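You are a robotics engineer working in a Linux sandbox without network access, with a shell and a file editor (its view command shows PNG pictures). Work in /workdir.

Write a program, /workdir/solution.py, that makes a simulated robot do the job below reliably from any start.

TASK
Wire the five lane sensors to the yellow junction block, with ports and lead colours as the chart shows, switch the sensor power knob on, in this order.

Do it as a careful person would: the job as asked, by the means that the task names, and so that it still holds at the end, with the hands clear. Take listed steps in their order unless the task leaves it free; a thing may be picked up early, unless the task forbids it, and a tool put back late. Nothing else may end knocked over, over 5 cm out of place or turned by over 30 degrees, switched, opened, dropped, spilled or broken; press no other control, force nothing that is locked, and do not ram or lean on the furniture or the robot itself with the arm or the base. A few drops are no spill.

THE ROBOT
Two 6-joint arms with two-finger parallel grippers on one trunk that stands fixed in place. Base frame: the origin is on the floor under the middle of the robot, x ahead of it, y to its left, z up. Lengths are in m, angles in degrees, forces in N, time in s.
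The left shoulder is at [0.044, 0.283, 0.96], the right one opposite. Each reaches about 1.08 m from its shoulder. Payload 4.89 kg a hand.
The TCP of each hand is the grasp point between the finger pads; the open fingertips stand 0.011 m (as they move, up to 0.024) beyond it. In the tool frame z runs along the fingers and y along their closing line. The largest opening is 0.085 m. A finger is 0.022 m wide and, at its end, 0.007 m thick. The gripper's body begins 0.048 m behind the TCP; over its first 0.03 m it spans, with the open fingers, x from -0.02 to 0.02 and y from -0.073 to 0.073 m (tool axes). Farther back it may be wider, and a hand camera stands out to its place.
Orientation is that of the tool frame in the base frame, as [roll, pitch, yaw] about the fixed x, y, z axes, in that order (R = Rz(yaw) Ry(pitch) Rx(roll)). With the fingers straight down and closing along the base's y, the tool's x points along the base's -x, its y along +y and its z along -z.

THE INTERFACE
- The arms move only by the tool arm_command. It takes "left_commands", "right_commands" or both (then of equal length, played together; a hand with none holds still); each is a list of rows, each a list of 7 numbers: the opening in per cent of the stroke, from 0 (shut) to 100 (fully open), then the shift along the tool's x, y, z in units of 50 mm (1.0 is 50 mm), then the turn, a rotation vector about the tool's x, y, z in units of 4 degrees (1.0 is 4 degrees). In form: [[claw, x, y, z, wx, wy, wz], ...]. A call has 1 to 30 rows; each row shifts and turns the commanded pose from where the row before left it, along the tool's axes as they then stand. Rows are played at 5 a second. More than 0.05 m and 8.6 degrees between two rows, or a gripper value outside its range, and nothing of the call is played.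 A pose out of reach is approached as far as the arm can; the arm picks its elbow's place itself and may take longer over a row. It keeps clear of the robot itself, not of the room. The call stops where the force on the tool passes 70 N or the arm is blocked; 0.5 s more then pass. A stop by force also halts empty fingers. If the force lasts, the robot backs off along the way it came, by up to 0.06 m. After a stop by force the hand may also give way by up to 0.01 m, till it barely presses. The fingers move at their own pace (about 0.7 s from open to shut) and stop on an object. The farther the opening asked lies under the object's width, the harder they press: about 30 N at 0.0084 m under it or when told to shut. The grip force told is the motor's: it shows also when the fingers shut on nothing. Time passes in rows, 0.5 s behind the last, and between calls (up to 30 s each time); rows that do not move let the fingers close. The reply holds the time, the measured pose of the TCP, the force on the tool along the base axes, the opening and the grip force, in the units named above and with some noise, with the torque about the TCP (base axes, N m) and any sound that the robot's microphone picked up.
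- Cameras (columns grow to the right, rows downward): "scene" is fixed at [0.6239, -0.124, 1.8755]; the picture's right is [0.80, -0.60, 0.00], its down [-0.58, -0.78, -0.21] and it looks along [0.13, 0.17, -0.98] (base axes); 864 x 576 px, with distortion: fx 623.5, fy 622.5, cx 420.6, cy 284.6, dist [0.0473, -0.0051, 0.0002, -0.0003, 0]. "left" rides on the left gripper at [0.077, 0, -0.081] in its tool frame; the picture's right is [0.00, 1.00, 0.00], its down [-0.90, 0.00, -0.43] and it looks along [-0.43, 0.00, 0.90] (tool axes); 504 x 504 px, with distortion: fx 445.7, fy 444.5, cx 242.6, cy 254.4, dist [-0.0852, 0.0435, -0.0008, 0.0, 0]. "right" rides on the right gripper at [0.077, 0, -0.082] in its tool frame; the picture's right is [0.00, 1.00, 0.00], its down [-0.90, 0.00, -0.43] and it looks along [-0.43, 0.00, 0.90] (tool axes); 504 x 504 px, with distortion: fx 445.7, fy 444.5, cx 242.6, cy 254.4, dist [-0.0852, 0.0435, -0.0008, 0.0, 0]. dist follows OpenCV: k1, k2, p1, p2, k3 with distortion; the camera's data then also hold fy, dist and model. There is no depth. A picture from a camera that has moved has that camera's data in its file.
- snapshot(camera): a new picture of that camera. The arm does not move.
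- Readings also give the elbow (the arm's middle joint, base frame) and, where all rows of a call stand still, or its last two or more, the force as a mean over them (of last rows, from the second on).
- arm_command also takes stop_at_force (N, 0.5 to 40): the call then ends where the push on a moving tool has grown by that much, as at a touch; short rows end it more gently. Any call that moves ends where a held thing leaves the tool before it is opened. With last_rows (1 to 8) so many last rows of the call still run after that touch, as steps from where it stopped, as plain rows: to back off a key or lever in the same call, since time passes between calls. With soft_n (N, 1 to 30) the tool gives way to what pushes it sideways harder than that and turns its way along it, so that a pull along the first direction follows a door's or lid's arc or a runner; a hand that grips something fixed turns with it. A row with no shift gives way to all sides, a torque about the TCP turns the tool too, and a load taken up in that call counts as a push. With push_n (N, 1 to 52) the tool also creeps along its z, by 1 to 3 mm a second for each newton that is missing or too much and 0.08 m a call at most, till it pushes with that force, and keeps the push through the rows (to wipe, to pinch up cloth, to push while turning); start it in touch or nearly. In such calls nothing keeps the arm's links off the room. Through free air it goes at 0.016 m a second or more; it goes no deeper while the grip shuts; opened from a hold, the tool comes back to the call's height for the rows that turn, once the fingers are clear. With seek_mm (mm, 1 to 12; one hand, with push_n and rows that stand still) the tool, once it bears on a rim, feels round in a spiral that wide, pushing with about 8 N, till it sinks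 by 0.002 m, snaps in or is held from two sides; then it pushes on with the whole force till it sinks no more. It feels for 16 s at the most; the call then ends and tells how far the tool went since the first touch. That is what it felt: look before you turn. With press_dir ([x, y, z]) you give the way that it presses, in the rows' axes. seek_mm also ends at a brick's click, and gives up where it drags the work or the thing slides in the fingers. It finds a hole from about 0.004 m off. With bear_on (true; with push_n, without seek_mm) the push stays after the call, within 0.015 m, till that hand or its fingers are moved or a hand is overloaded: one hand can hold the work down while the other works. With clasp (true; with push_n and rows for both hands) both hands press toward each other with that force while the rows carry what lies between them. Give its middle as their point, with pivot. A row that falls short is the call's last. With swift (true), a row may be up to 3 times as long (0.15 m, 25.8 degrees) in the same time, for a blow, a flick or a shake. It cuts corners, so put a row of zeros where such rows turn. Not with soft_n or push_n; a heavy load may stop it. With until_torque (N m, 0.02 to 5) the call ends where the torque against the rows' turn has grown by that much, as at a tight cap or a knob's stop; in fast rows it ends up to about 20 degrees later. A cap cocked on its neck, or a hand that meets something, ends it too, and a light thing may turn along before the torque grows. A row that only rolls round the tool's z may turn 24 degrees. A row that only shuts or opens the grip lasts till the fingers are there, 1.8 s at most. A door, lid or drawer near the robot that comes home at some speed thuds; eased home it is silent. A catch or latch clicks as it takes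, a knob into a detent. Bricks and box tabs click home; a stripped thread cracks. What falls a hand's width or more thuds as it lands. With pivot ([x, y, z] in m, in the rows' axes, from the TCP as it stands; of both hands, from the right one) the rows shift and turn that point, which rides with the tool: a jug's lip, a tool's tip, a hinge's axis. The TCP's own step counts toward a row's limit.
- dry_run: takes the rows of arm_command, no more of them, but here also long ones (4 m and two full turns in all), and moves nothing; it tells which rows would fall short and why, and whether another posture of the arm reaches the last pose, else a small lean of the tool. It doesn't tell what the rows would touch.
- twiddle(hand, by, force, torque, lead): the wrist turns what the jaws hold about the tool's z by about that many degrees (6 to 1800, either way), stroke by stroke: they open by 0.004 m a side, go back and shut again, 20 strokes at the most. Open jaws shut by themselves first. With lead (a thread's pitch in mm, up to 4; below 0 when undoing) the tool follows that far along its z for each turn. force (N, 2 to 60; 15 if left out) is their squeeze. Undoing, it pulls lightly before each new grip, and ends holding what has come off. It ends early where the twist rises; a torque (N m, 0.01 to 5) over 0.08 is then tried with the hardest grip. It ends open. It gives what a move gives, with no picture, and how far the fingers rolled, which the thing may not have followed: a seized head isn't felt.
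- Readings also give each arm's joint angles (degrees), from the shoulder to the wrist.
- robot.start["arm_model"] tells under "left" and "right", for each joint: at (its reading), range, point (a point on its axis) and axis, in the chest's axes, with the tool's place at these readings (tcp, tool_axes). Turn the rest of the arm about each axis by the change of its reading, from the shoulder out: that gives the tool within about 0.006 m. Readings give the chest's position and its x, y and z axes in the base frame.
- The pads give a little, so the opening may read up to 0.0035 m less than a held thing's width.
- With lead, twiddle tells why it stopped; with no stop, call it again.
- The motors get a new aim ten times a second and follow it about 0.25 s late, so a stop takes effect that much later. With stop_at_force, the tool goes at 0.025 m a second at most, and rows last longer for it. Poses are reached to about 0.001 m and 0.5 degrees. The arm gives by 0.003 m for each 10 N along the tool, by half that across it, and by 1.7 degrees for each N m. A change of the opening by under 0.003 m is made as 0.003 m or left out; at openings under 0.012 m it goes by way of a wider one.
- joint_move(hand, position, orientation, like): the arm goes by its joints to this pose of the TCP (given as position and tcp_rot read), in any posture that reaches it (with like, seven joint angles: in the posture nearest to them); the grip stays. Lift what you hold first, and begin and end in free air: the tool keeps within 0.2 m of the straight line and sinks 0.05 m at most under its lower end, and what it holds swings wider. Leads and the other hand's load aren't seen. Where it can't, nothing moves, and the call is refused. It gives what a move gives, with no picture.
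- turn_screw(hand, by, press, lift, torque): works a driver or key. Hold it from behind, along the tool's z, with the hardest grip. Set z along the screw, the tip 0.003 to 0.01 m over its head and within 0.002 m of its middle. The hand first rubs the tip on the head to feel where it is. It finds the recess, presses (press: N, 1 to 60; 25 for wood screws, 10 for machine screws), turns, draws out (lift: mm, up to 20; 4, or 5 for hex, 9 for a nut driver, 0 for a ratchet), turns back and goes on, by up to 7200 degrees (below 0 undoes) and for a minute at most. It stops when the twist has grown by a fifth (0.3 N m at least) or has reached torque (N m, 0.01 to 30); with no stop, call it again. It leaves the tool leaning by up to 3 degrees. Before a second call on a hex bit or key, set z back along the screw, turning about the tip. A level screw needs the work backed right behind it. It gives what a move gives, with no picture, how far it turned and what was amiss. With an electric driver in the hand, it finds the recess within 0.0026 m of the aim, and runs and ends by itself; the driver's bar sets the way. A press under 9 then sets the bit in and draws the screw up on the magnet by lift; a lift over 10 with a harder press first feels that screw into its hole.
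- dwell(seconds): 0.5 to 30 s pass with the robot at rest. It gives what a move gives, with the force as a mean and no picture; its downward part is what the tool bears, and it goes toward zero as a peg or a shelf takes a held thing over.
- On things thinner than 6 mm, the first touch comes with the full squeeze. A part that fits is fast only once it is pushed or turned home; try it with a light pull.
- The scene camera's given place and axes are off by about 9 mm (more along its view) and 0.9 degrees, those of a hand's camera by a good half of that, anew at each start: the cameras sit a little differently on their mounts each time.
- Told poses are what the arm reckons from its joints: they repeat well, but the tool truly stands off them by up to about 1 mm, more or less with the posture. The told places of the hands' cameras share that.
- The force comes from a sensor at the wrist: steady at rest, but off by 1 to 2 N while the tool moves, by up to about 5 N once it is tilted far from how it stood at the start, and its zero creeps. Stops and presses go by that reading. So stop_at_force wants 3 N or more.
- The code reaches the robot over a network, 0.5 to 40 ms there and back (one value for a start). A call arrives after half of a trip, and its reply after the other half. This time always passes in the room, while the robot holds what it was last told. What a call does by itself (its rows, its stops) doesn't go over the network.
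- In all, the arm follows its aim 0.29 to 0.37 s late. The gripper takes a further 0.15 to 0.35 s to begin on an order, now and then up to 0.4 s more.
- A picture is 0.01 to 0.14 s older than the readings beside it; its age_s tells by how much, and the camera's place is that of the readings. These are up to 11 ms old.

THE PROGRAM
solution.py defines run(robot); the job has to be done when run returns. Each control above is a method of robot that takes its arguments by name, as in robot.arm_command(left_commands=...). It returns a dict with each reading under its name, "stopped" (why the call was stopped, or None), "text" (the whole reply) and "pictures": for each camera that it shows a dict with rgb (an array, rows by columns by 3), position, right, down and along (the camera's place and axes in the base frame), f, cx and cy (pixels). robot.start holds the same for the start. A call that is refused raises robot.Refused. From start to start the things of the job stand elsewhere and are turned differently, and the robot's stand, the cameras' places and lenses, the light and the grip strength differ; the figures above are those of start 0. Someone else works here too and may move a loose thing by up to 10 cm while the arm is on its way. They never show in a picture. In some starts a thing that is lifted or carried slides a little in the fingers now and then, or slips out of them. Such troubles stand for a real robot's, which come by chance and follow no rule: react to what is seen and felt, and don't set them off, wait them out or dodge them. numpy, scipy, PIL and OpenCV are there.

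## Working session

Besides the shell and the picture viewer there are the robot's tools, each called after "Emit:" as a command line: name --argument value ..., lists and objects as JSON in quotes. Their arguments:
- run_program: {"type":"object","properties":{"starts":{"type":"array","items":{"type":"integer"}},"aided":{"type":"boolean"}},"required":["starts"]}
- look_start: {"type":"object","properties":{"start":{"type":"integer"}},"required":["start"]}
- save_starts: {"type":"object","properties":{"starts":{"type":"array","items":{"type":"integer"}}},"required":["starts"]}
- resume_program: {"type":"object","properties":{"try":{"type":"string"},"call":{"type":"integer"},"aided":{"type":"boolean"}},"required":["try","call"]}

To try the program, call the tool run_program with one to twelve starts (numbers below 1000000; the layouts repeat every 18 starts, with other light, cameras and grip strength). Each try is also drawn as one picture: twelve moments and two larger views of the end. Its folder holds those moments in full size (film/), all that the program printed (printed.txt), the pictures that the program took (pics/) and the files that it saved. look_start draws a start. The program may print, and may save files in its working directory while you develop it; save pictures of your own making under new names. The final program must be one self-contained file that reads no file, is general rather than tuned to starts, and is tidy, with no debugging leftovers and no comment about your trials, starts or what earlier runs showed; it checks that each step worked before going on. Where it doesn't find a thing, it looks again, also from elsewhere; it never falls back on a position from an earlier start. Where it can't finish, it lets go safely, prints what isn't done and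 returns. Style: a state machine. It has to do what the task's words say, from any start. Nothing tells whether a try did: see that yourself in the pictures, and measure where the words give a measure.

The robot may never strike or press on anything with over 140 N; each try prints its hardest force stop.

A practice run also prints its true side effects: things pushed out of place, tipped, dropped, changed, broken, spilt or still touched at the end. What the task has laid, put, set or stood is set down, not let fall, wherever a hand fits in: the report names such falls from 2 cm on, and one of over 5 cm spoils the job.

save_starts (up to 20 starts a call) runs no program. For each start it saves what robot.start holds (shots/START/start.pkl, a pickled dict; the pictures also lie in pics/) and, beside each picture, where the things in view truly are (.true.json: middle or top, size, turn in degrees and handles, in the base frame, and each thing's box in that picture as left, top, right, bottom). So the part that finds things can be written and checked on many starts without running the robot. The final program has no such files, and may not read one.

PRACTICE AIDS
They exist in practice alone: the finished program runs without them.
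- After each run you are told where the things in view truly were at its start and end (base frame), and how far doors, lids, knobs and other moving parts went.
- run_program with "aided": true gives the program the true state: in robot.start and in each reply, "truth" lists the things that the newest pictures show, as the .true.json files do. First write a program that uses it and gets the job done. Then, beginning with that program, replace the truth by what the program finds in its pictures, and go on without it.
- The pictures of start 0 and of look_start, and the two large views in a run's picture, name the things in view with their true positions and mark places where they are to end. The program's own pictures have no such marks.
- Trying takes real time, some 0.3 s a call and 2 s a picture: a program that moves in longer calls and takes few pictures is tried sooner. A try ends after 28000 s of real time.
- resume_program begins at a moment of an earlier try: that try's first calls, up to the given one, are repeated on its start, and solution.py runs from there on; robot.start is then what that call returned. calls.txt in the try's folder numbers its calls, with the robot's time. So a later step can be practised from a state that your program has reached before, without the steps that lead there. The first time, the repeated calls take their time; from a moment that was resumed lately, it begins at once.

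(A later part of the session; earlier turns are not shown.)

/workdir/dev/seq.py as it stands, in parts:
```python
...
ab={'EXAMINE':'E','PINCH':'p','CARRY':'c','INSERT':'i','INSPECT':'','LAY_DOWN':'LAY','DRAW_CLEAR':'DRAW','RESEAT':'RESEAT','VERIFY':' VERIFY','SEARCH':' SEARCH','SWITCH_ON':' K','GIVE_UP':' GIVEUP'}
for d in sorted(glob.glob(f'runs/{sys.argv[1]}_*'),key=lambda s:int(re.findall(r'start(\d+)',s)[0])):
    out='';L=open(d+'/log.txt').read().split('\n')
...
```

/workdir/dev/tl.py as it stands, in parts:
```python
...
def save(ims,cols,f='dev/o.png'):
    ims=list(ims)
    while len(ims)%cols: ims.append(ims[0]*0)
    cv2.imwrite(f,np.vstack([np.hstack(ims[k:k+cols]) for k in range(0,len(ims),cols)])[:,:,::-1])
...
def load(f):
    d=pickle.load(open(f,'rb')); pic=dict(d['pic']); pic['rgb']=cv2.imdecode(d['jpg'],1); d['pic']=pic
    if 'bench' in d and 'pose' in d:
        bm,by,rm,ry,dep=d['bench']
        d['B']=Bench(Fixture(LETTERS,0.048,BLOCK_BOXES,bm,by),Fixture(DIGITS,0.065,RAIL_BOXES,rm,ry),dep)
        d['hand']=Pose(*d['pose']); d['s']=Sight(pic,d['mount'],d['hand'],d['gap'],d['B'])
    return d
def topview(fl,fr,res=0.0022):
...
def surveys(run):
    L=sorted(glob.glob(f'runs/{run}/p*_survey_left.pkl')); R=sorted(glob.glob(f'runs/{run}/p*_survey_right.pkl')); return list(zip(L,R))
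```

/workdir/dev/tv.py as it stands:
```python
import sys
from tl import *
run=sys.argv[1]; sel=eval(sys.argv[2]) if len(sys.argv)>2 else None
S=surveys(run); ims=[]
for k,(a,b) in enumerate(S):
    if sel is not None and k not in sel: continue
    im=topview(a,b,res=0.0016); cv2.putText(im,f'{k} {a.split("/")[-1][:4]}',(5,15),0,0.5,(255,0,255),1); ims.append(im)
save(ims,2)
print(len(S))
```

Emit:
run_program --starts '[24,32,28,26,23,19,13,15]' --aided true

```text
start 24: the program ran to its end; ended at 619 s after 301 calls; force stops 0; side effects: none; picture: runs/012_start24/film.png
truly, at the start (base frame, m): yellow lead middle [0.731, 0.003, 0.743]; yellow plug middle [0.763, 0.342, 0.747], turned -13.0 degrees; yellow plug middle [0.733, -0.34, 0.747], turned 10.0 degrees; red lead middle [0.616, 0.003, 0.743]; red plug middle [0.605, 0.357, 0.747], turned 5.0 degrees; red plug middle [0.628, -0.352, 0.747], turned 4.0 degrees; blue lead middle [0.706, 0.112, 0.743]; blue plug middle [0.714, 0.454, 0.747], turned 7.0 degrees; blue plug middle [0.701, -0.231, 0.747], turned 4.0 degrees; green lead middle [0.829, 0.129, 0.743]; green plug middle [0.838, 0.484, 0.747], turned 171.0 degrees; green plug middle [0.823, -0.225, 0.747], turned 167.0 degrees; grey lead middle [0.784, 0.152, 0.743]; grey plug middle [0.782, 0.494, 0.747], turned 176.0 degrees; grey plug middle [0.787, -0.191, 0.747], turned 177.0 degrees; sensor power knob middle [0.918, -0.075, 0.829], turned to 0.0 degrees (shut 0.0, open 90.0)
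truly, at the end (base frame, m): yellow lead middle [0.729, 0.1, 0.754]; yellow plug middle [0.853, 0.35, 0.78], turned 20.0 degrees; yellow plug middle [0.853, -0.147, 0.78], turned -85.0 degrees; red lead middle [0.708, 0.174, 0.755]; red plug middle [0.852, 0.415, 0.779], turned -86.0 degrees; red plug middle [0.853, -0.051, 0.78], turned -87.0 degrees; blue lead middle [0.708, 0.031, 0.754]; blue plug middle [0.853, 0.22, 0.78], turned 57.0 degrees; blue plug middle [0.853, -0.195, 0.78], turned -80.0 degrees; green lead middle [0.755, 0.113, 0.754]; green plug middle [0.853, 0.155, 0.78], turned 2.0 degrees; green plug middle [0.853, -0.003, 0.78], turned 92.0 degrees; grey lead middle [0.778, 0.154, 0.752]; grey plug middle [0.853, 0.285, 0.78], turned 90.0 degrees; grey plug middle [0.853, 0.045, 0.78], turned -94.0 degrees; sensor power knob middle [0.918, -0.075, 0.829], turned to 90.0 degrees (shut 0.0, open 90.0)
truly, parts that move: sensor power knob turns from 0 (shut) to 90 (open) degrees: 0 at the start, 0 to 90 on the way, 90 at the end
All five sensors are wired and the power is on.

start 32: the program ran to its end; ended at 680 s after 319 calls; force stops 0; side effects: none; picture: runs/012_start32/film.png
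truly, at the start (base frame, m): yellow lead middle [0.614, 0.046, 0.743]; yellow plug middle [0.604, 0.388, 0.747], turned 7.0 degrees; yellow plug middle [0.623, -0.296, 0.747], turned 6.0 degrees; red lead middle [0.786, 0.252, 0.743]; red plug middle [0.756, 0.605, 0.748], turned 168.0 degrees; red plug middle [0.841, -0.097, 0.748], turned 13.0 degrees; blue lead middle [0.661, 0.16, 0.743]; blue plug middle [0.679, 0.502, 0.747], turned 9.0 degrees; blue plug middle [0.645, -0.182, 0.747], turned 0.0 degrees; green lead middle [0.763, 0.038, 0.743]; green plug middle [0.845, 0.371, 0.748], turned -37.0 degrees; green plug middle [0.736, -0.314, 0.748], turned 119.0 degrees; grey lead middle [0.816, 0.151, 0.743]; grey plug middle [0.811, 0.493, 0.748], turned 163.0 degrees; grey plug middle [0.814, -0.192, 0.747], turned 178.0 degrees; sensor power knob middle [0.918, -0.025, 0.829], turned to 0.0 degrees (shut 0.0, open 90.0)
truly, at the end (base frame, m): yellow lead middle [0.729, 0.149, 0.758]; yellow plug middle [0.853, 0.4, 0.78], turned -82.0 degrees; yellow plug middle [0.853, -0.097, 0.78], turned -90.0 degrees; red lead middle [0.726, 0.227, 0.752]; red plug middle [0.853, 0.465, 0.78], turned -87.0 degrees; red plug middle [0.853, -0.001, 0.78], turned 133.0 degrees; blue lead middle [0.704, 0.069, 0.753]; blue plug middle [0.853, 0.27, 0.779], turned -12.0 degrees; blue plug middle [0.853, -0.145, 0.779], turned -118.0 degrees; green lead middle [0.73, 0.073, 0.754]; green plug middle [0.853, 0.205, 0.78], turned -87.0 degrees; green plug middle [0.853, 0.047, 0.781], turned -69.0 degrees; grey lead middle [0.774, 0.173, 0.753]; grey plug middle [0.853, 0.335, 0.779], turned -80.0 degrees; grey plug middle [0.853, 0.095, 0.78], turned -90.0 degrees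; sensor power knob middle [0.918, -0.025, 0.829], turned to 90.0 degrees (shut 0.0, open 90.0)
truly, parts that move: sensor power knob turns from 0 (shut) to 90 (open) degrees: 0 at the start, 0 to 90 on the way, 90 at the end
All five sensors are wired and the power is on.

start 28: the program ran to its end; ended at 657 s after 311 calls; force stops 0; side effects: none; picture: runs/012_start28/film.png
truly, at the start (base frame, m): yellow lead middle [0.623, 0.09, 0.743]; yellow plug middle [0.637, 0.432, 0.747], turned 3.0 degrees; yellow plug middle [0.609, -0.252, 0.747], turned 2.0 degrees; red lead middle [0.714, 0.246, 0.743]; red plug middle [0.761, 0.598, 0.747], turned -4.0 degrees; red plug middle [0.668, -0.105, 0.747], turned -5.0 degrees; blue lead middle [0.833, 0.235, 0.744]; blue plug middle [0.85, 0.575, 0.747], turned 175.0 degrees; blue plug middle [0.809, -0.106, 0.748], turned -12.0 degrees; green lead middle [0.684, 0.137, 0.743]; green plug middle [0.726, 0.489, 0.747], turned 165.0 degrees; green plug middle [0.644, -0.215, 0.747], turned 159.0 degrees; grey lead middle [0.808, 0.093, 0.743]; grey plug middle [0.772, 0.432, 0.747], turned 170.0 degrees; grey plug middle [0.851, -0.247, 0.747], turned -178.0 degrees; sensor power knob middle [0.918, -0.025, 0.829], turned to 0.0 degrees (shut 0.0, open 90.0)
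truly, at the end (base frame, m): yellow lead middle [0.727, 0.155, 0.76]; yellow plug middle [0.853, 0.4, 0.78], turned -56.0 degrees; yellow plug middle [0.853, -0.097, 0.78], turned -59.0 degrees; red lead middle [0.723, 0.242, 0.751]; red plug middle [0.853, 0.465, 0.779], turned -72.0 degrees; red plug middle [0.853, -0.001, 0.78], turned 104.0 degrees; blue lead middle [0.732, 0.088, 0.753]; blue plug middle [0.853, 0.27, 0.78], turned -73.0 degrees; blue plug middle [0.853, -0.145, 0.78], turned -97.0 degrees; green lead middle [0.679, 0.159, 0.754]; green plug middle [0.853, 0.205, 0.78], turned -85.0 degrees; green plug middle [0.853, 0.047, 0.78], turned 138.0 degrees; grey lead middle [0.72, 0.142, 0.754]; grey plug middle [0.853, 0.335, 0.78], turned -89.0 degrees; grey plug middle [0.853, 0.095, 0.78], turned -91.0 degrees; sensor power knob middle [0.918, -0.025, 0.829], turned to 90.0 degrees (shut 0.0, open 90.0)
truly, parts that move: sensor power knob turns from 0 (shut) to 90 (open) degrees: 0 at the start, 0 to 90 on the way, 90 at the end
All five sensors are wired and the power is on.

start 26: the program ran to its end; ended at 610 s after 287 calls; force stops 0; side effects: none; picture: runs/012_start26/film.png
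truly, at the start (base frame, m): yellow lead middle [0.611, 0.015, 0.743]; yellow plug middle [0.625, 0.357, 0.747], turned 3.0 degrees; yellow plug middle [0.597, -0.328, 0.747], turned 2.0 degrees; red lead middle [0.72, -0.079, 0.744]; red plug middle [0.669, 0.261, 0.747], turned -8.0 degrees; red plug middle [0.774, -0.421, 0.748], turned 148.0 degrees; blue lead middle [0.804, 0.095, 0.743]; blue plug middle [0.801, 0.429, 0.748], turned 30.0 degrees; blue plug middle [0.816, -0.243, 0.748], turned 97.0 degrees; green lead middle [0.715, -0.014, 0.743]; green plug middle [0.748, 0.338, 0.747], turned 166.0 degrees; green plug middle [0.681, -0.367, 0.747], turned 120.0 degrees; grey lead middle [0.791, -0.012, 0.744]; grey plug middle [0.815, 0.329, 0.748], turned 173.0 degrees; grey plug middle [0.788, -0.355, 0.748], turned 8.0 degrees; sensor power knob middle [0.918, -0.175, 0.829], turned to 0.0 degrees (shut 0.0, open 90.0)
truly, at the end (base frame, m): yellow lead middle [0.725, -0.001, 0.756]; yellow plug middle [0.853, 0.25, 0.78], turned -89.0 degrees; yellow plug middle [0.852, -0.246, 0.78], turned 95.0 degrees; red lead middle [0.711, 0.074, 0.753]; red plug middle [0.852, 0.315, 0.78], turned -91.0 degrees; red plug middle [0.853, -0.151, 0.78], turned 94.0 degrees; blue lead middle [0.743, -0.048, 0.753]; blue plug middle [0.853, 0.12, 0.78], turned 83.0 degrees; blue plug middle [0.853, -0.295, 0.78], turned -91.0 degrees; green lead middle [0.693, -0.071, 0.753]; green plug middle [0.853, 0.055, 0.78], turned 82.0 degrees; green plug middle [0.853, -0.103, 0.78], turned 124.0 degrees; grey lead middle [0.73, 0.001, 0.752]; grey plug middle [0.853, 0.185, 0.78], turned 86.0 degrees; grey plug middle [0.853, -0.055, 0.78], turned -88.0 degrees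; sensor power knob middle [0.918, -0.175, 0.829], turned to 90.0 degrees (shut 0.0, open 90.0)
truly, parts that move: sensor power knob turns from 0 (shut) to 90 (open) degrees: 0 at the start, 0 to 90 on the way, 90 at the end
All five sensors are wired and the power is on.

start 23: the program ran to its end; ended at 773 s after 352 calls; force stops 0; side effects: none; picture: runs/012_start23/film.png
truly, at the start (base frame, m): yellow lead middle [0.615, -0.084, 0.745]; yellow plug middle [0.614, 0.258, 0.747], turned -8.0 degrees; yellow plug middle [0.615, -0.426, 0.747], turned 177.0 degrees; red lead middle [0.699, 0.136, 0.743]; red plug middle [0.675, 0.49, 0.747], turned 7.0 degrees; red plug middle [0.724, -0.217, 0.747], turned 7.0 degrees; blue lead middle [0.615, 0.0, 0.743]; blue plug middle [0.648, 0.336, 0.747], turned -6.0 degrees; blue plug middle [0.654, -0.338, 0.747], turned 17.0 degrees; green lead middle [0.802, -0.056, 0.743]; green plug middle [0.742, 0.294, 0.747], turned 180.0 degrees; green plug middle [0.869, -0.403, 0.747], turned -170.0 degrees; grey lead middle [0.822, 0.11, 0.743]; grey plug middle [0.796, 0.452, 0.747], turned 177.0 degrees; grey plug middle [0.862, -0.229, 0.747], turned 178.0 degrees; sensor power knob middle [0.918, -0.125, 0.829], turned to 0.0 degrees (shut 0.0, open 90.0)
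truly, at the end (base frame, m): yellow lead middle [0.729, 0.056, 0.759]; yellow plug middle [0.853, 0.3, 0.78], turned 127.0 degrees; yellow plug middle [0.853, -0.197, 0.78], turned 95.0 degrees; red lead middle [0.719, 0.134, 0.752]; red plug middle [0.853, 0.365, 0.78], turned -87.0 degrees; red plug middle [0.853, -0.101, 0.78], turned 90.0 degrees; blue lead middle [0.706, -0.027, 0.755]; blue plug middle [0.853, 0.17, 0.78], turned 68.0 degrees; blue plug middle [0.853, -0.244, 0.78], turned -110.0 degrees; green lead middle [0.693, -0.02, 0.753]; green plug middle [0.853, 0.105, 0.78], turned 80.0 degrees; green plug middle [0.853, -0.053, 0.78], turned -91.0 degrees; grey lead middle [0.78, 0.033, 0.749]; grey plug middle [0.853, 0.235, 0.78], turned -76.0 degrees; grey plug middle [0.862, -0.276, 0.747], turned 177.0 degrees; sensor power knob middle [0.918, -0.125, 0.829], turned to 0.0 degrees (shut 0.0, open 90.0)
truly, parts that move: sensor power knob turns from 0 (shut) to 90 (open) degrees: 0 at the start, 0 to 0 on the way, 0 at the end
Stopped: the grey lead at junction port A didn't succeed.
Not done: the grey lead at junction port A.
Not done: the power is not on.

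start 19: the program ran to its end; ended at 738 s after 340 calls; force stops 0; side effects: none; picture: runs/012_start19/film.png
truly, at the start (base frame, m): yellow lead middle [0.678, 0.239, 0.744]; yellow plug middle [0.711, 0.578, 0.747], turned -2.0 degrees; yellow plug middle [0.629, -0.098, 0.747], turned 174.0 degrees; red lead middle [0.664, 0.03, 0.745]; red plug middle [0.653, 0.36, 0.747], turned -16.0 degrees; red plug middle [0.731, -0.306, 0.747], turned 177.0 degrees; blue lead middle [0.67, 0.112, 0.746]; blue plug middle [0.687, 0.445, 0.747], turned 19.0 degrees; blue plug middle [0.631, -0.227, 0.747], turned 176.0 degrees; green lead middle [0.738, 0.049, 0.743]; green plug middle [0.807, 0.395, 0.747], turned 160.0 degrees; green plug middle [0.68, -0.296, 0.747], turned 178.0 degrees; grey lead middle [0.845, 0.222, 0.743]; grey plug middle [0.862, 0.56, 0.747], turned -14.0 degrees; grey plug middle [0.843, -0.119, 0.747], turned 177.0 degrees; sensor power knob middle [0.918, -0.025, 0.829], turned to 0.0 degrees (shut 0.0, open 90.0)
truly, at the end (base frame, m): yellow lead middle [0.727, 0.162, 0.757]; yellow plug middle [0.852, 0.4, 0.78], turned -69.0 degrees; yellow plug middle [0.853, -0.097, 0.78], turned 97.0 degrees; red lead middle [0.725, 0.238, 0.755]; red plug middle [0.853, 0.465, 0.78], turned -90.0 degrees; red plug middle [0.853, -0.001, 0.78], turned 89.0 degrees; blue lead middle [0.732, 0.034, 0.76]; blue plug middle [0.852, 0.27, 0.78], turned -92.0 degrees; blue plug middle [0.853, -0.145, 0.78], turned -91.0 degrees; green lead middle [0.709, 0.057, 0.752]; green plug middle [0.853, 0.205, 0.78], turned -55.0 degrees; green plug middle [0.853, 0.047, 0.78], turned -103.0 degrees; grey lead middle [0.74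, 0.141, 0.754]; grey plug middle [0.853, 0.335, 0.78], turned 88.0 degrees; grey plug middle [0.853, 0.095, 0.78], turned -94.0 degrees; sensor power knob middle [0.918, -0.025, 0.829], turned to 90.0 degrees (shut 0.0, open 90.0)
truly, parts that move: sensor power knob turns from 0 (shut) to 90 (open) degrees: 0 at the start, 0 to 90 on the way, 90 at the end
All five sensors are wired and the power is on.

start 13: the program ran to its end; ended at 843 s after 382 calls; force stops 0; side effects: none; picture: runs/012_start13/film.png
truly, at the start (base frame, m): yellow lead middle [0.617, 0.122, 0.743]; yellow plug middle [0.623, 0.465, 0.747], turned 4.0 degrees; yellow plug middle [0.611, -0.22, 0.747], turned 3.0 degrees; red lead middle [0.674, 0.06, 0.743]; red plug middle [0.669, 0.415, 0.747], turned 5.0 degrees; red plug middle [0.681, -0.294, 0.747], turned 4.0 degrees; blue lead middle [0.736, 0.24, 0.743]; blue plug middle [0.798, 0.575, 0.747], turned 173.0 degrees; blue plug middle [0.693, -0.099, 0.747], turned -10.0 degrees; green lead middle [0.794, 0.191, 0.744]; green plug middle [0.745, 0.536, 0.747], turned 176.0 degrees; green plug middle [0.842, -0.157, 0.747], turned 8.0 degrees; grey lead middle [0.796, 0.145, 0.746]; grey plug middle [0.822, 0.487, 0.747], turned 179.0 degrees; grey plug middle [0.781, -0.198, 0.747], turned -3.0 degrees; sensor power knob middle [0.918, -0.025, 0.829], turned to 0.0 degrees (shut 0.0, open 90.0)
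truly, at the end (base frame, m): yellow lead middle [0.729, 0.151, 0.757]; yellow plug middle [0.853, 0.4, 0.779], turned -73.0 degrees; yellow plug middle [0.853, -0.097, 0.78], turned 2.0 degrees; red lead middle [0.73, 0.199, 0.757]; red plug middle [0.853, 0.465, 0.78], turned -54.0 degrees; red plug middle [0.853, -0.001, 0.78], turned 95.0 degrees; blue lead middle [0.716, 0.084, 0.753]; blue plug middle [0.853, 0.27, 0.78], turned 78.0 degrees; blue plug middle [0.853, -0.145, 0.78], turned 83.0 degrees; green lead middle [0.782, 0.176, 0.752]; green plug middle [0.853, 0.205, 0.78], turned -87.0 degrees; green plug middle [0.853, 0.047, 0.78], turned -91.0 degrees; grey lead middle [0.72, 0.139, 0.756]; grey plug middle [0.853, 0.335, 0.78], turned 94.0 degrees; grey plug middle [0.853, 0.095, 0.78], turned 89.0 degrees; sensor power knob middle [0.918, -0.025, 0.829], turned to 90.0 degrees (shut 0.0, open 90.0)
truly, parts that move: sensor power knob turns from 0 (shut) to 90 (open) degrees: 0 at the start, 0 to 90 on the way, 90 at the end
All five sensors are wired and the power is on.

start 15: the program ran to its end; ended at 606 s after 291 calls; force stops 0; side effects: none; picture: runs/012_start15/film.png
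truly, at the start (base frame, m): yellow lead middle [0.613, 0.039, 0.743]; yellow plug middle [0.627, 0.381, 0.747], turned 3.0 degrees; yellow plug middle [0.599, -0.303, 0.747], turned 2.0 degrees; red lead middle [0.666, 0.068, 0.743]; red plug middle [0.661, 0.422, 0.747], turned 4.0 degrees; red plug middle [0.673, -0.287, 0.747], turned 4.0 degrees; blue lead middle [0.776, 0.079, 0.744]; blue plug middle [0.792, 0.419, 0.747], turned -3.0 degrees; blue plug middle [0.759, -0.259, 0.747], turned -178.0 degrees; green lead middle [0.785, -0.081, 0.743]; green plug middle [0.749, 0.267, 0.747], turned -179.0 degrees; green plug middle [0.823, -0.431, 0.747], turned 7.0 degrees; grey lead middle [0.799, -0.01, 0.743]; grey plug middle [0.823, 0.327, 0.747], turned 160.0 degrees; grey plug middle [0.767, -0.346, 0.747], turned 175.0 degrees; sensor power knob middle [0.918, -0.175, 0.829], turned to 0.0 degrees (shut 0.0, open 90.0)
truly, at the end (base frame, m): yellow lead middle [0.73, -0.002, 0.757]; yellow plug middle [0.853, 0.25, 0.78], turned -83.0 degrees; yellow plug middle [0.853, -0.247, 0.78], turned -85.0 degrees; red lead middle [0.711, 0.078, 0.753]; red plug middle [0.853, 0.315, 0.78], turned -64.0 degrees; red plug middle [0.853, -0.151, 0.78], turned -69.0 degrees; blue lead middle [0.731, -0.045, 0.754]; blue plug middle [0.853, 0.12, 0.78], turned -89.0 degrees; blue plug middle [0.853, -0.294, 0.781], turned -53.0 degrees; green lead middle [0.788, -0.033, 0.757]; green plug middle [0.853, 0.055, 0.78], turned 88.0 degrees; green plug middle [0.852, -0.103, 0.78], turned -90.0 degrees; grey lead middle [0.793, -0.009, 0.76]; grey plug middle [0.853, 0.185, 0.78], turned -90.0 degrees; grey plug middle [0.853, -0.055, 0.78], turned -99.0 degrees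; sensor power knob middle [0.918, -0.175, 0.829], turned to 90.0 degrees (shut 0.0, open 90.0)
truly, parts that move: sensor power knob turns from 0 (shut) to 90 (open) degrees: 0 at the start, 0 to 90 on the way, 90 at the end
All five sensors are wired and the power is on.
```

```bash
cd /workdir; python dev/seq.py 012; cat > dev/mt.py <<'E'
import sys,re
from tl import *
# montage: for each run, the surveys after given numbers of seated ends
ims=[]; want=eval(sys.argv[2])
for d in sorted(glob.glob(f'runs/{sys.argv[1]}*'),key=lambda s:int(re.findall(r'start(\d+)',s)[0])):
    S=surveys(d[5:]); n=[len(pickle.load(open(a,'rb'))['seated']) for a,b in S]
    for w in want:
        k=max([i for i,m in enumerate(n) if m<=w]); k=n.index(n[k])
        im=topview(*S[k],res=0.0022); cv2.putText(im,f'{d[9:]} {n[k]}',(5,15),0,0.5,(255,0,255),1); ims.append(im)
save(ims,len(want))
E
python dev/mt.py 012 '[3,5,8]'
```

```text
012_start13 843 END cpu 41 |  B:.DRAW(g31.7) A:.DRAW(g32.0) A:.DRAW(g31.7) 5:pci B:.DRAW(g32.0)!g A:p.LAY!g A:pcirsr!g!g.LAY!g B:pci 4:pci C:pci 3:pci A:pci F:pci E:pci 2:pci 1:pci VERIFY K K
012_start15 606 END cpu 22 |  A:pci 5:pci B:pci 4:pci C:pcis 3:pci 2:pci 1:pci E:pci F:pcisr VERIFY K K
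012_start19 738 END cpu 48 |  A:.DRAW(g32.0) A:pci B:pci 5:pci C:pci 3:pci 4:p!g!d E:p(g16.8) 2:pci 4:pci 1:pcis F:pci E:pci VERIFY K K
012_start23 772 END cpu 48 |  A:.DRAW!g(g0.0) 5:pci B:pci 4:pci C:pci A:.DRAW!g!d(g0.0) 2:pcis 3:pci 1:pci A:.DRAW(g0.0) E:pci A:.DRAW F:pci A:.DRAW!g!d A:.DRAW!g!d A:.DRAW!g!d A:.DRAW!g!d A:.DRAW!g!d A:.DRAW!g!d A:.DRAW!g!d A:.DRAW!g!d GIVEUP
012_start24 619 END cpu 34 |  5:pci A:pci B:pcis 4:pci C:pci 3:pci 2:pci E:pci F:pci 1:pc!g 1:pci VERIFY K K
012_start26 610 END cpu 30 |  B:pci 5:pci 4:pci C:pci A:pci 3:pci E:pci F:pci 2:pci 1:pci VERIFY K K
012_start28 658 END cpu 29 |  A:pci B:pci 4:pci C:pci 3:pci 2:pci 1:.DRAW(g0.0) 5:.DRAW(g31.7) 5:pci E:pci F:pci 1:pci VERIFY K K
012_start32 680 END cpu 31 |  A:pci 5:.DRAW(g32.0) 5:pci C:.DRAW(g32.0) B:pcir 4:pci 3:pci C:pci 2:pci E:pci F:pcis 1:pci VERIFY K K
```

View /workdir/dev/o.png

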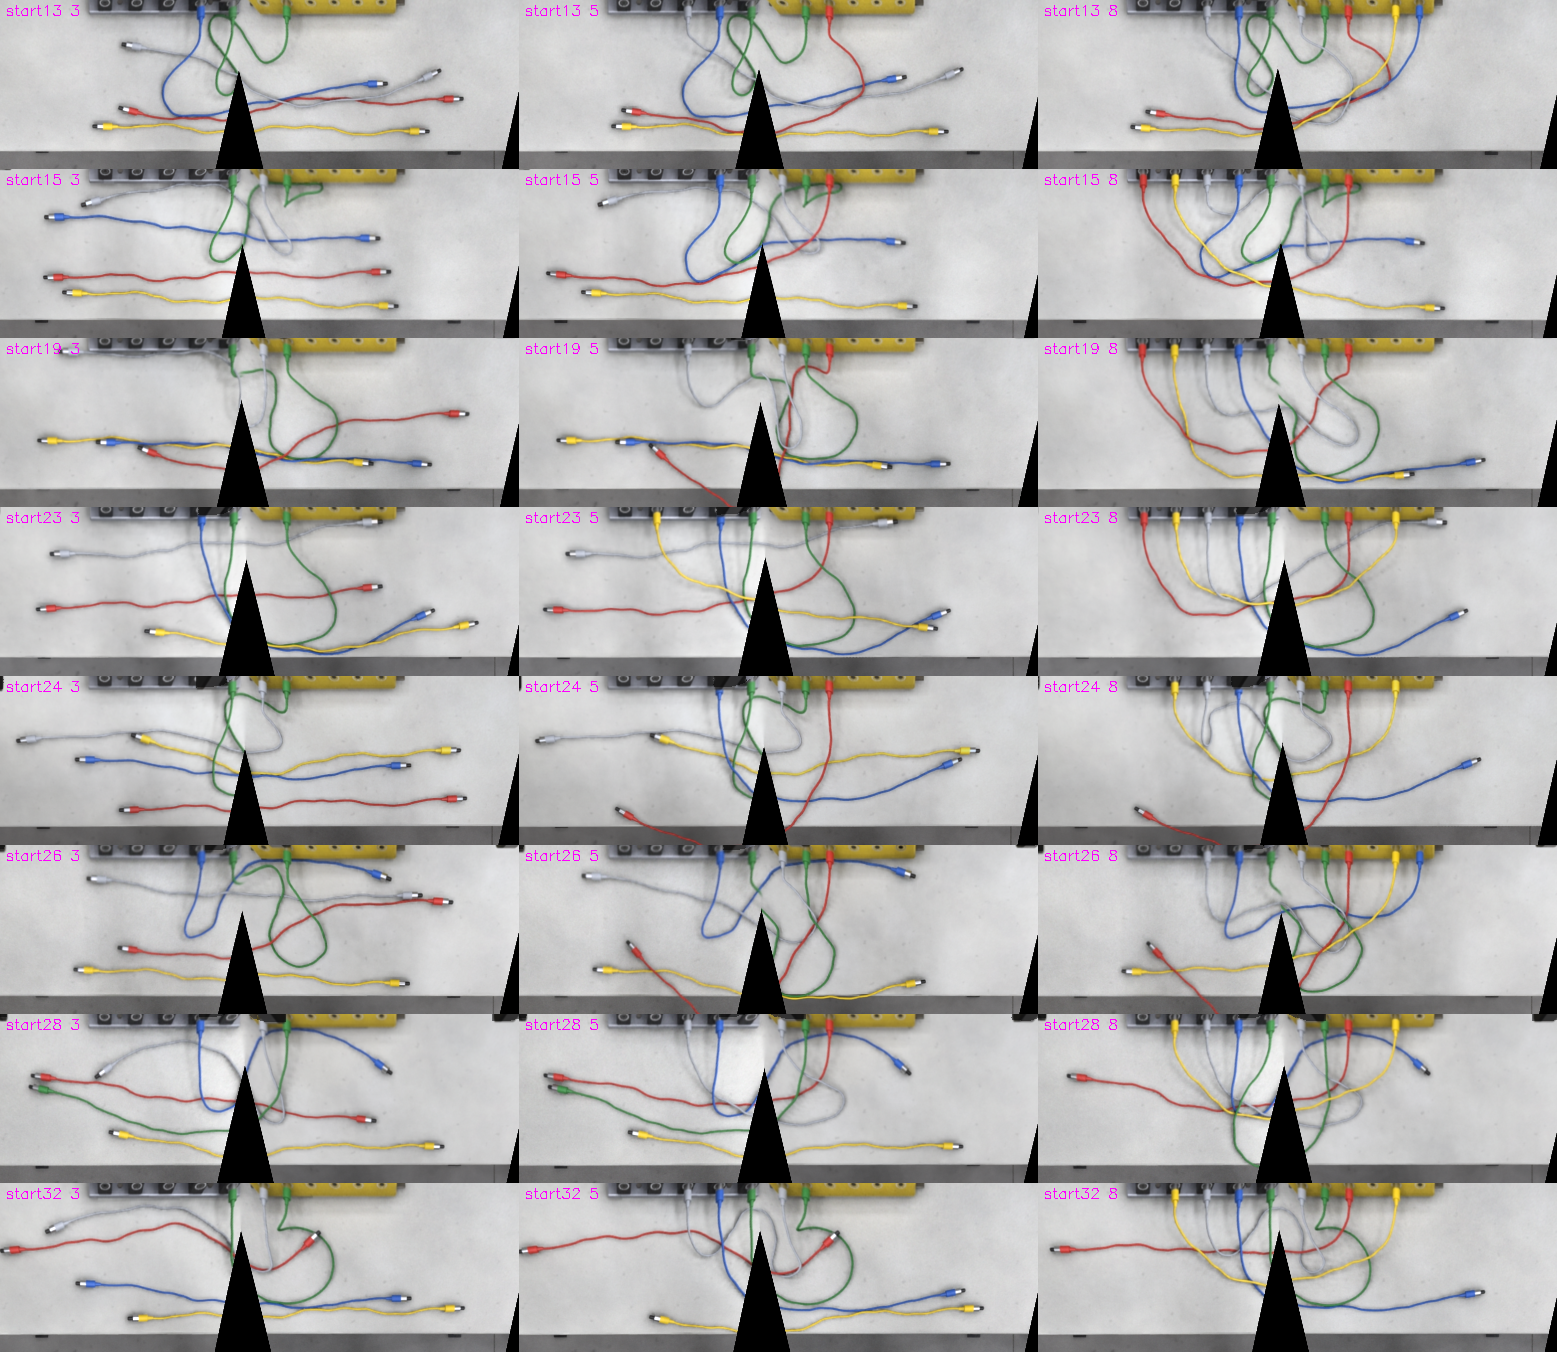

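```bash
cd /workdir && grep -v " pic " runs/012_start23/log.txt | grep -A9 "EXAMINE grey A" | grep -v "==\|loose\|^--" | cut -c1-260 | head -40; echo; grep -v " pic " runs/012_start13/log.txt | sed -n 8,95p | grep -v "loose\|CHOOSE\|SURVEY\|option" | cut -c1-230
```

```text
42   above <grey [ 863.2 -228.4  747.6] y-86 p0 s0.60> err [1.2 0.6 0.6]
42   pinch plan A inf None 
42   shoulder plan 30.3 ([ 859.3 -229.9  749.3] y4 l24 r-0)
52     ! right   ([ 859.2 -230.5  750.4] y5 l24 r-0) F [0.3, 0.0, 0.5] gap 0.0411 None stopped in row 3 (right hand): the force on the tool changed by as much as was asked; the commanded pose now l
52     go failed right ([ 859.2 -230.5  750.4] y5 l24 r-0) -> ([ 859.3 -229.9  749.3] y4 l24 r-0) {'step': 0.003, 'guard': 4.0}
52   descend True [-0.1 -0.6  1.1] [0.3, 0.0, 0.5]
54     grip 0.0 gap 0.0 f 32.8 [-1.1, -1.6, 4.1]
54   clearing ([ 859.3 -229.9  749.3] y4 l24 r-0) -> ([ 779.3 -249.9  749.3] y4 l24 r-0)
286   above <grey [ 863.1 -217.6  747.6] y-85 p0 s0.57> err [1.1 0.4 0.6]
286   pinch plan A inf None 
286   shoulder plan 7.3 ([ 859.2 -219.2  749.3] y5 l24 r-0)
296     ! right   ([ 858.9 -218.9  751.2] y5 l24 r0) F [0.7, -0.1, -0.4] gap 0.0408 None stopped in row 3 (right hand): the force on the tool changed by as much as was asked; the commanded pose now l
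296     go failed right ([ 858.9 -218.9  751.2] y5 l24 r0) -> ([ 859.2 -219.2  749.3] y5 l24 r-0) {'step': 0.003, 'guard': 4.0}
296   descend False [-0.3  0.3  2. ] [0.7, -0.1, -0.4]
298     grip 0.0 gap 0.0 f 25.2 [-0.3, -0.7, 3.8]
298   clearing ([ 859.2 -219.2  749.3] y5 l24 r-0) -> ([ 779.2 -299.2  749.3] y5 l24 r-0)
472   above <grey [ 861.5 -285.4  747.6] y-89 p0 s0.66> err [ 0.5  0.6 -0.4]
472   pinch plan A inf None 
472   shoulder plan 3.0 ([ 857.9 -286.7  750.1] y1 l12 r-0)
480   descend True [-0.2 -0.6  0.6] [0.1, 0.0, 0.1]
483     grip 0.0 gap 0.0 f 32.7 [-1.0, -1.9, 5.6]
483   clearing ([ 857.9 -286.7  750.1] y1 l12 r-0) -> ([ 777.9 -306.7  750.1] y1 l12 r-0)
556   above <grey [ 865.  -262.7  747.6] y80 p0 s0.60> err [ 3.  13.3  0.6]
556   pinch plan A inf None 
556   shoulder plan inf None
561     option A inf None 
612   above <grey [ 862.2 -275.2  747.6] y-88 p0 s0.55> err [0.2 0.8 0.6]
612   pinch plan A inf None 
612   shoulder plan 113.5 ([ 857.9 -276.6  748.4] y2 l36 r-0)
620     ! right   ([ 838.4 -277.9  773.4] y2 l36 r-0) F [0.7, 0.0, -0.6] gap 0.0411 None stopped in row 6 (right hand): the force on the tool changed by as much as was asked; the commanded pose now l
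620     go failed right ([ 838.4 -277.9  773.4] y2 l36 r-0) -> ([ 853.2 -276.8  754.9] y2 l36 r-0) {'step': 0.005, 'guard': 4.0, 'tolerance': 0.0015}
620   descend False [-19.5  -1.3  25. ] [0.7, 0.0, -0.6]
632   above <grey [ 862.3 -275.6  747.6] y-88 p0 s0.57> err [0.3 0.4 0.6]
632   pinch plan A inf None 
632   shoulder plan 80.5 ([ 858.  -277.   748.4] y2 l36 r-0)
640     ! right   ([ 838.2 -277.6  773.6] y2 l36 r-0) F [1.0, 0.5, -1.5] gap 0.0411 None stopped in row 6 (right hand): the force on the tool changed by as much as was asked; the commanded pose now l
640     go failed right ([ 838.2 -277.6  773.6] y2 l36 r-0) -> ([ 853.3 -277.1  754.9] y2 l36 r-0) {'step': 0.005, 'guard': 4.0, 'tolerance': 0.0015}
640   descend False [-19.8  -0.7  25.2] [1.0, 0.5, -1.5]
653   above <grey [ 862.1 -275.8  747.6] y-88 p0 s0.55> err [0.1 0.2 0.6]
653   pinch plan A inf None 

35 == EXAMINE green B h0 call 27
41   above <green [ 841.1 -156.5  747.5] y-82 p0 s0.89> err [-0.9  0.5  0.5]
41   pinch plan B inf None 
41 == DRAW_CLEAR green B h1 call 29
41   shoulder plan 0.1 ([ 841.3 -157.7  750.7] y8 l0 r-0)
50   descend True [-0.4  0.2  0.3] [0.4, -0.1, -0.1]
52     grip 0.0 gap 0.0317 f 34.6 [0.3, -0.1, 0.4]
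52   clearing ([ 841.3 -157.7  750.7] y8 l0 r-0) -> ([ 741.3 -197.7  750.7] y8 l0 r-0)
65 == EXAMINE grey A h0 call 39
72   above <grey [ 726.  -200.3  747.4] y-92 p-0 s0.82> err [-1.  -0.3  0.4]
72   pinch plan A inf None 
72 == DRAW_CLEAR grey A h1 call 41
72   shoulder plan 1.9 ([ 722.6 -201.5  750.3] y-2 l6 r0)
81   descend True [-0.5  0.6 -0.6] [-0.6, 0.8, -0.5]
83     grip 0.0 gap 0.032 f 34.4 [-0.6, 0.9, 0.1]
83   clearing ([ 722.6 -201.5  750.3] y-2 l6 r0) -> ([ 782.6 -201.5  750.3] y-2 l6 r0)
94 == EXAMINE grey A h0 call 51
101   above <grey [ 783.4 -202.9  747.4] y-83 p-0 s0.81> err [-1.6  0.1 -0.6]
101   pinch plan A inf None 
101 == DRAW_CLEAR grey A h1 call 53
101   shoulder plan 0.4 ([ 783.2 -204.2  750.6] y7 l6 r0)
110   descend True [ 0.2 -0.   0.2] [-0.1, 1.4, 0.3]
112     grip 0.0 gap 0.0317 f 34.8 [0.1, 0.9, 0.6]
112   clearing ([ 783.2 -204.2  750.6] y7 l6 r0) -> ([ 743.2 -204.2  750.6] y7 l6 r0)
123 == EXAMINE green 5 h0 call 63
130   above <green [748.2 507.4 747.5] y99 p0 s0.89> err [ 0.2 -0.6 -0.5]
130   pinch plan 5 0.0 ([748.5 505.1 742.5] y99 l8 r0) along -19.8 depth 4.9 y 0.0 lean 8 crowd 0
130 == PINCH green 5 h0 call 65
133   raised <green [748.  507.3 747.4] y99 p-0 s0.89> err [-0.  -0.7 -0.6]
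133   pinch plan 5 0.0 ([748.4 505.  742.5] y99 l8 r0) along -19.8 depth 4.9 y -0.0 lean 8 crowd 0
138   descend True [-0.  -0.5  0.2] [0.2, 0.5, 0.3]
140     grip 0.0 gap 0.0148 f 34.8 [-0.1, 0.0, 0.0]
140 == CARRY green 5 h0 call 71
159   hold gap 0.0151 along -20.3 depth 4.7 y 0.0 lean 8 err [-0.9  0.3 -0.4] [90]
159 == INSERT green 5 h0 call 75
165     ! left 8.0  ([841.5 205.3 774.4] y-0 l8 r0) F [-5.1, -3.7, 1.1] gap 0.0148 None 
167     ! left 21.0  ([849.4 205.3 774.4] y-0 l8 r0) F [-9.3, -2.5, 2.6] gap 0.0148 snap 
168     ! left 2.0  ([849.5 205.3 774.3] y-0 l8 r0) F [-4.7, -3.9, 1.3] gap 0.0148 None 
172 == INSPECT green 5 h0 call 81
174   out green 5 -0.4
178 == EXAMINE green B h0 call 86
186   above <green [ 808.4 -230.5  747.5] y-116 p0 s0.89> err [-0.6  0.5 -0.5]
186   pinch plan B inf None 
186 == DRAW_CLEAR green B h1 call 88
186   shoulder plan 0.3 ([ 807.9 -231.6  750.7] y-26 l0 r-0)
195   descend True [0.8 0.5 0.1] [0.2, 0.0, 0.3]
197     grip 0.0 gap 0.032 f 34.3 [0.2, 0.1, 0.6]
197   clearing ([ 807.9 -231.6  750.7] y-26 l0 r-0) -> ([ 747.9 -191.6  750.7] y-26 l0 r-0)
200     ! right   ([ 778.6 -212.   758.2] y-26 l0 r-0) F [0.4, 0.0, -0.9] gap 0.0 None stopped in row 10 (right hand): the held thing left the tool; the commanded pose is now the measured one
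200     go failed right ([ 778.6 -212.   758.2] y-26 l0 r-0) -> ([ 747.9 -191.6  751.7] y-26 l0 r-0) {'step': 0.005, 'guard': 5.0}
207 == EXAMINE grey A h0 call 98
214   above <grey [ 772.7 -204.9  747.4] y-93 p-0 s0.81> err [-1.3  0.1  0.4]
```

```bash
cd /workdir && python dev/tv.py 012_start13 'range(0,8)'; grep -v " pic " runs/012_start13/log.txt | sed -n 95,150p | grep -v "loose\|CHOOSE\|SURVEY\|option" | cut -c1-200
```

```text
16
214   above <grey [ 772.7 -204.9  747.4] y-93 p-0 s0.81> err [-1.3  0.1  0.4]
214   pinch plan A 13.2 ([ 773.1 -197.8  746.5] y-93 l24 r8) along -24.6 depth 0.8 y -0.0 lean 24 crowd 6
218   raised <grey [ 772.9 -204.9  747.5] y-93 p-0 s0.83> err [-1.1  0.1  0.5]
218   pinch plan A 13.2 ([ 773.4 -197.8  746.6] y-93 l24 r8) along -24.6 depth 0.8 y -0.0 lean 24 crowd 6
218 == PINCH grey A h0 call 102
221   raised <grey [ 773.  -205.   747.4] y-93 p-0 s0.82> err [-1.   0.   0.4]
221   pinch plan A 14.2 ([ 773.4 -197.9  746.6] y-93 l24 r8) along -24.6 depth 0.8 y -0.0 lean 24 crowd 7
227   descend True [-0.3 -0.4 -0.6] [-1.7, -0.9, -1.3]
229     grip 0.0 gap 0.0148 f 34.7 [-1.5, -1.0, -1.3]
229 == LAY_DOWN grey A h0 call 108
229   clearing ([ 773.4 -197.9  745.9] y-93 l24 r0) -> ([ 733.4 -197.9  745.9] y-93 l24 r0)
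237     ! right   ([ 733.9 -198.   748.7] y-92 l25 r0) F [-0.6, -1.5, -1.5] gap 0.0148 None stopped in row 10 (right hand): the force on the tool changed by as much as was asked; the commanded pose no
237     go failed right ([ 733.9 -198.   748.7] y-92 l25 r0) -> ([ 733.4 -197.9  746.9] y-93 l24 r0) {'step': 0.005, 'guard': 4.0}
246 == EXAMINE grey A h0 call 115
252   above <grey [ 732.  -205.1  747.4] y-92 p-0 s0.83> err [-1.  -0.1  0.4]
252   pinch plan A 0.0 ([ 732.1 -202.8  742.5] y-92 l8 r0) along -19.8 depth 4.9 y 0.0 lean 8 crowd 0
252 == PINCH grey A h0 call 117
255   raised <grey [ 732.1 -205.4  747.4] y-93 p-0 s0.83> err [-0.9 -0.4  0.4]
255   pinch plan A 0.0 ([ 732.2 -203.1  742.5] y-93 l8 r0) along -19.8 depth 4.9 y 0.0 lean 8 crowd 0
260   descend True [ 0.6 -0.5 -0.3] [-0.2, 0.0, -0.4]
262     grip 0.0 gap 0.0148 f 35.3 [-0.2, 0.2, -0.2]
262 == CARRY grey A h0 call 123
280   hold gap 0.0148 along -19.3 depth 5.2 y 0.0 lean 8 err [-0.4  0.  -1.2] [98]
280 == INSERT grey A h0 call 127
286     ! right 8.0  ([840.4  96.1 775.5] y0 l8 r8) F [-8.5, -0.2, 1.7] gap 0.0148 None 
288     ! right 21.0  ([840.3  96.3 775.4] y0 l7 r8) F [-19.4, -2.9, 2.1] gap 0.0148 None 
292     ! right 21.0 rock ([840.9  96.5 773.5] y0 l8 r8) F [-18.6, -2.4, -1.2] gap 0.0148 None 
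306     ! right 21.0 seek ([845.4  96.5 767.2] y2 l9 r12) F [-1.1, 2.1, 0.4] gap 0.0148 None stopped in row 7 (right hand): it sank and bears again, or is held from two sides; the commanded pose is no
310     ! right 21.0 rock ([847.1  97.1 766.5] y2 l8 r12) F [-16.7, -1.9, 2.2] gap 0.0148 None 
311     ! right 2.0  ([847.3  97.  766.3] y2 l9 r12) F [-0.5, 3.4, -0.4] gap 0.0148 None 
312     ! right   ([844.7  96.9 765.4] y2 l8 r12) F [-5.9, 2.0, 0.2] gap 0.0148 None stopped in row 3 (right hand): the force on the tool changed by as much as was asked; the commanded pose now l
312     go failed right ([844.7  96.9 765.4] y2 l8 r12) -> ([781.   95.9 789.7] y0 l8 r8) {'step': 0.005, 'guard': 15.0}
313     ! right   ([844.2  96.8 765.6] y2 l8 r11) F [-1.2, 3.6, -0.9] gap 0.0148 None stopped in row 3 (right hand): the force on the tool changed by as much as was asked; the commanded pose now l
313     go failed right ([844.2  96.8 765.6] y2 l8 r11) -> ([833.7  96.  780.4] y0 l8 r8) {'step': 0.005, 'guard': 6.0, 'tolerance': 0.0015}
316 == LAY_DOWN grey A h1 call 137
316   clearing ([ 732.2 -203.1  742.2] y-93 l8 r0) -> ([ 732.2 -243.1  742.2] y-93 l8 r0)
340     ! right   ([ 732.4 -243.1  744.7] y-93 l8 r0) F [-0.9, -0.7, -0.6] gap 0.0148 None stopped in row 9 (right hand): the force on the tool changed by as much as was asked; the commanded pose now 
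340     go failed right ([ 732.4 -243.1  744.7] y-93 l8 r0) -> ([ 732.2 -243.1  743.2] y-93 l8 r0) {'step': 0.005, 'guard': 4.0}
348 == EXAMINE green B h0 call 146
355   above <green [ 793.8 -213.1  747.5] y-124 p0 s0.89> err [-1.2  0.9  0.5]
355   pinch plan B 0.0 ([ 795.1 -211.2  742.5] y-124 l8 r0) along -19.8 depth 4.9 y -0.0 lean 8 crowd 0
355 == PINCH green B h0 call 148
358   raised <green [ 794.  -213.3  747.4] y-124 p-0 s0.89> err [-1.   0.7  0.4]
358   pinch plan B 0.0 ([ 795.3 -211.4  742.5] y-124 l8 r0) along -19.8 depth 4.9 y 0.0 lean 8 crowd 0
363   descend True [-0.4  0.6 -0.2] [0.3, -1.1, -0.2]
365     grip 0.0 gap 0.0148 f 34.8 [0.1, -1.2, 0.1]
365 == CARRY green B h0 call 154
```

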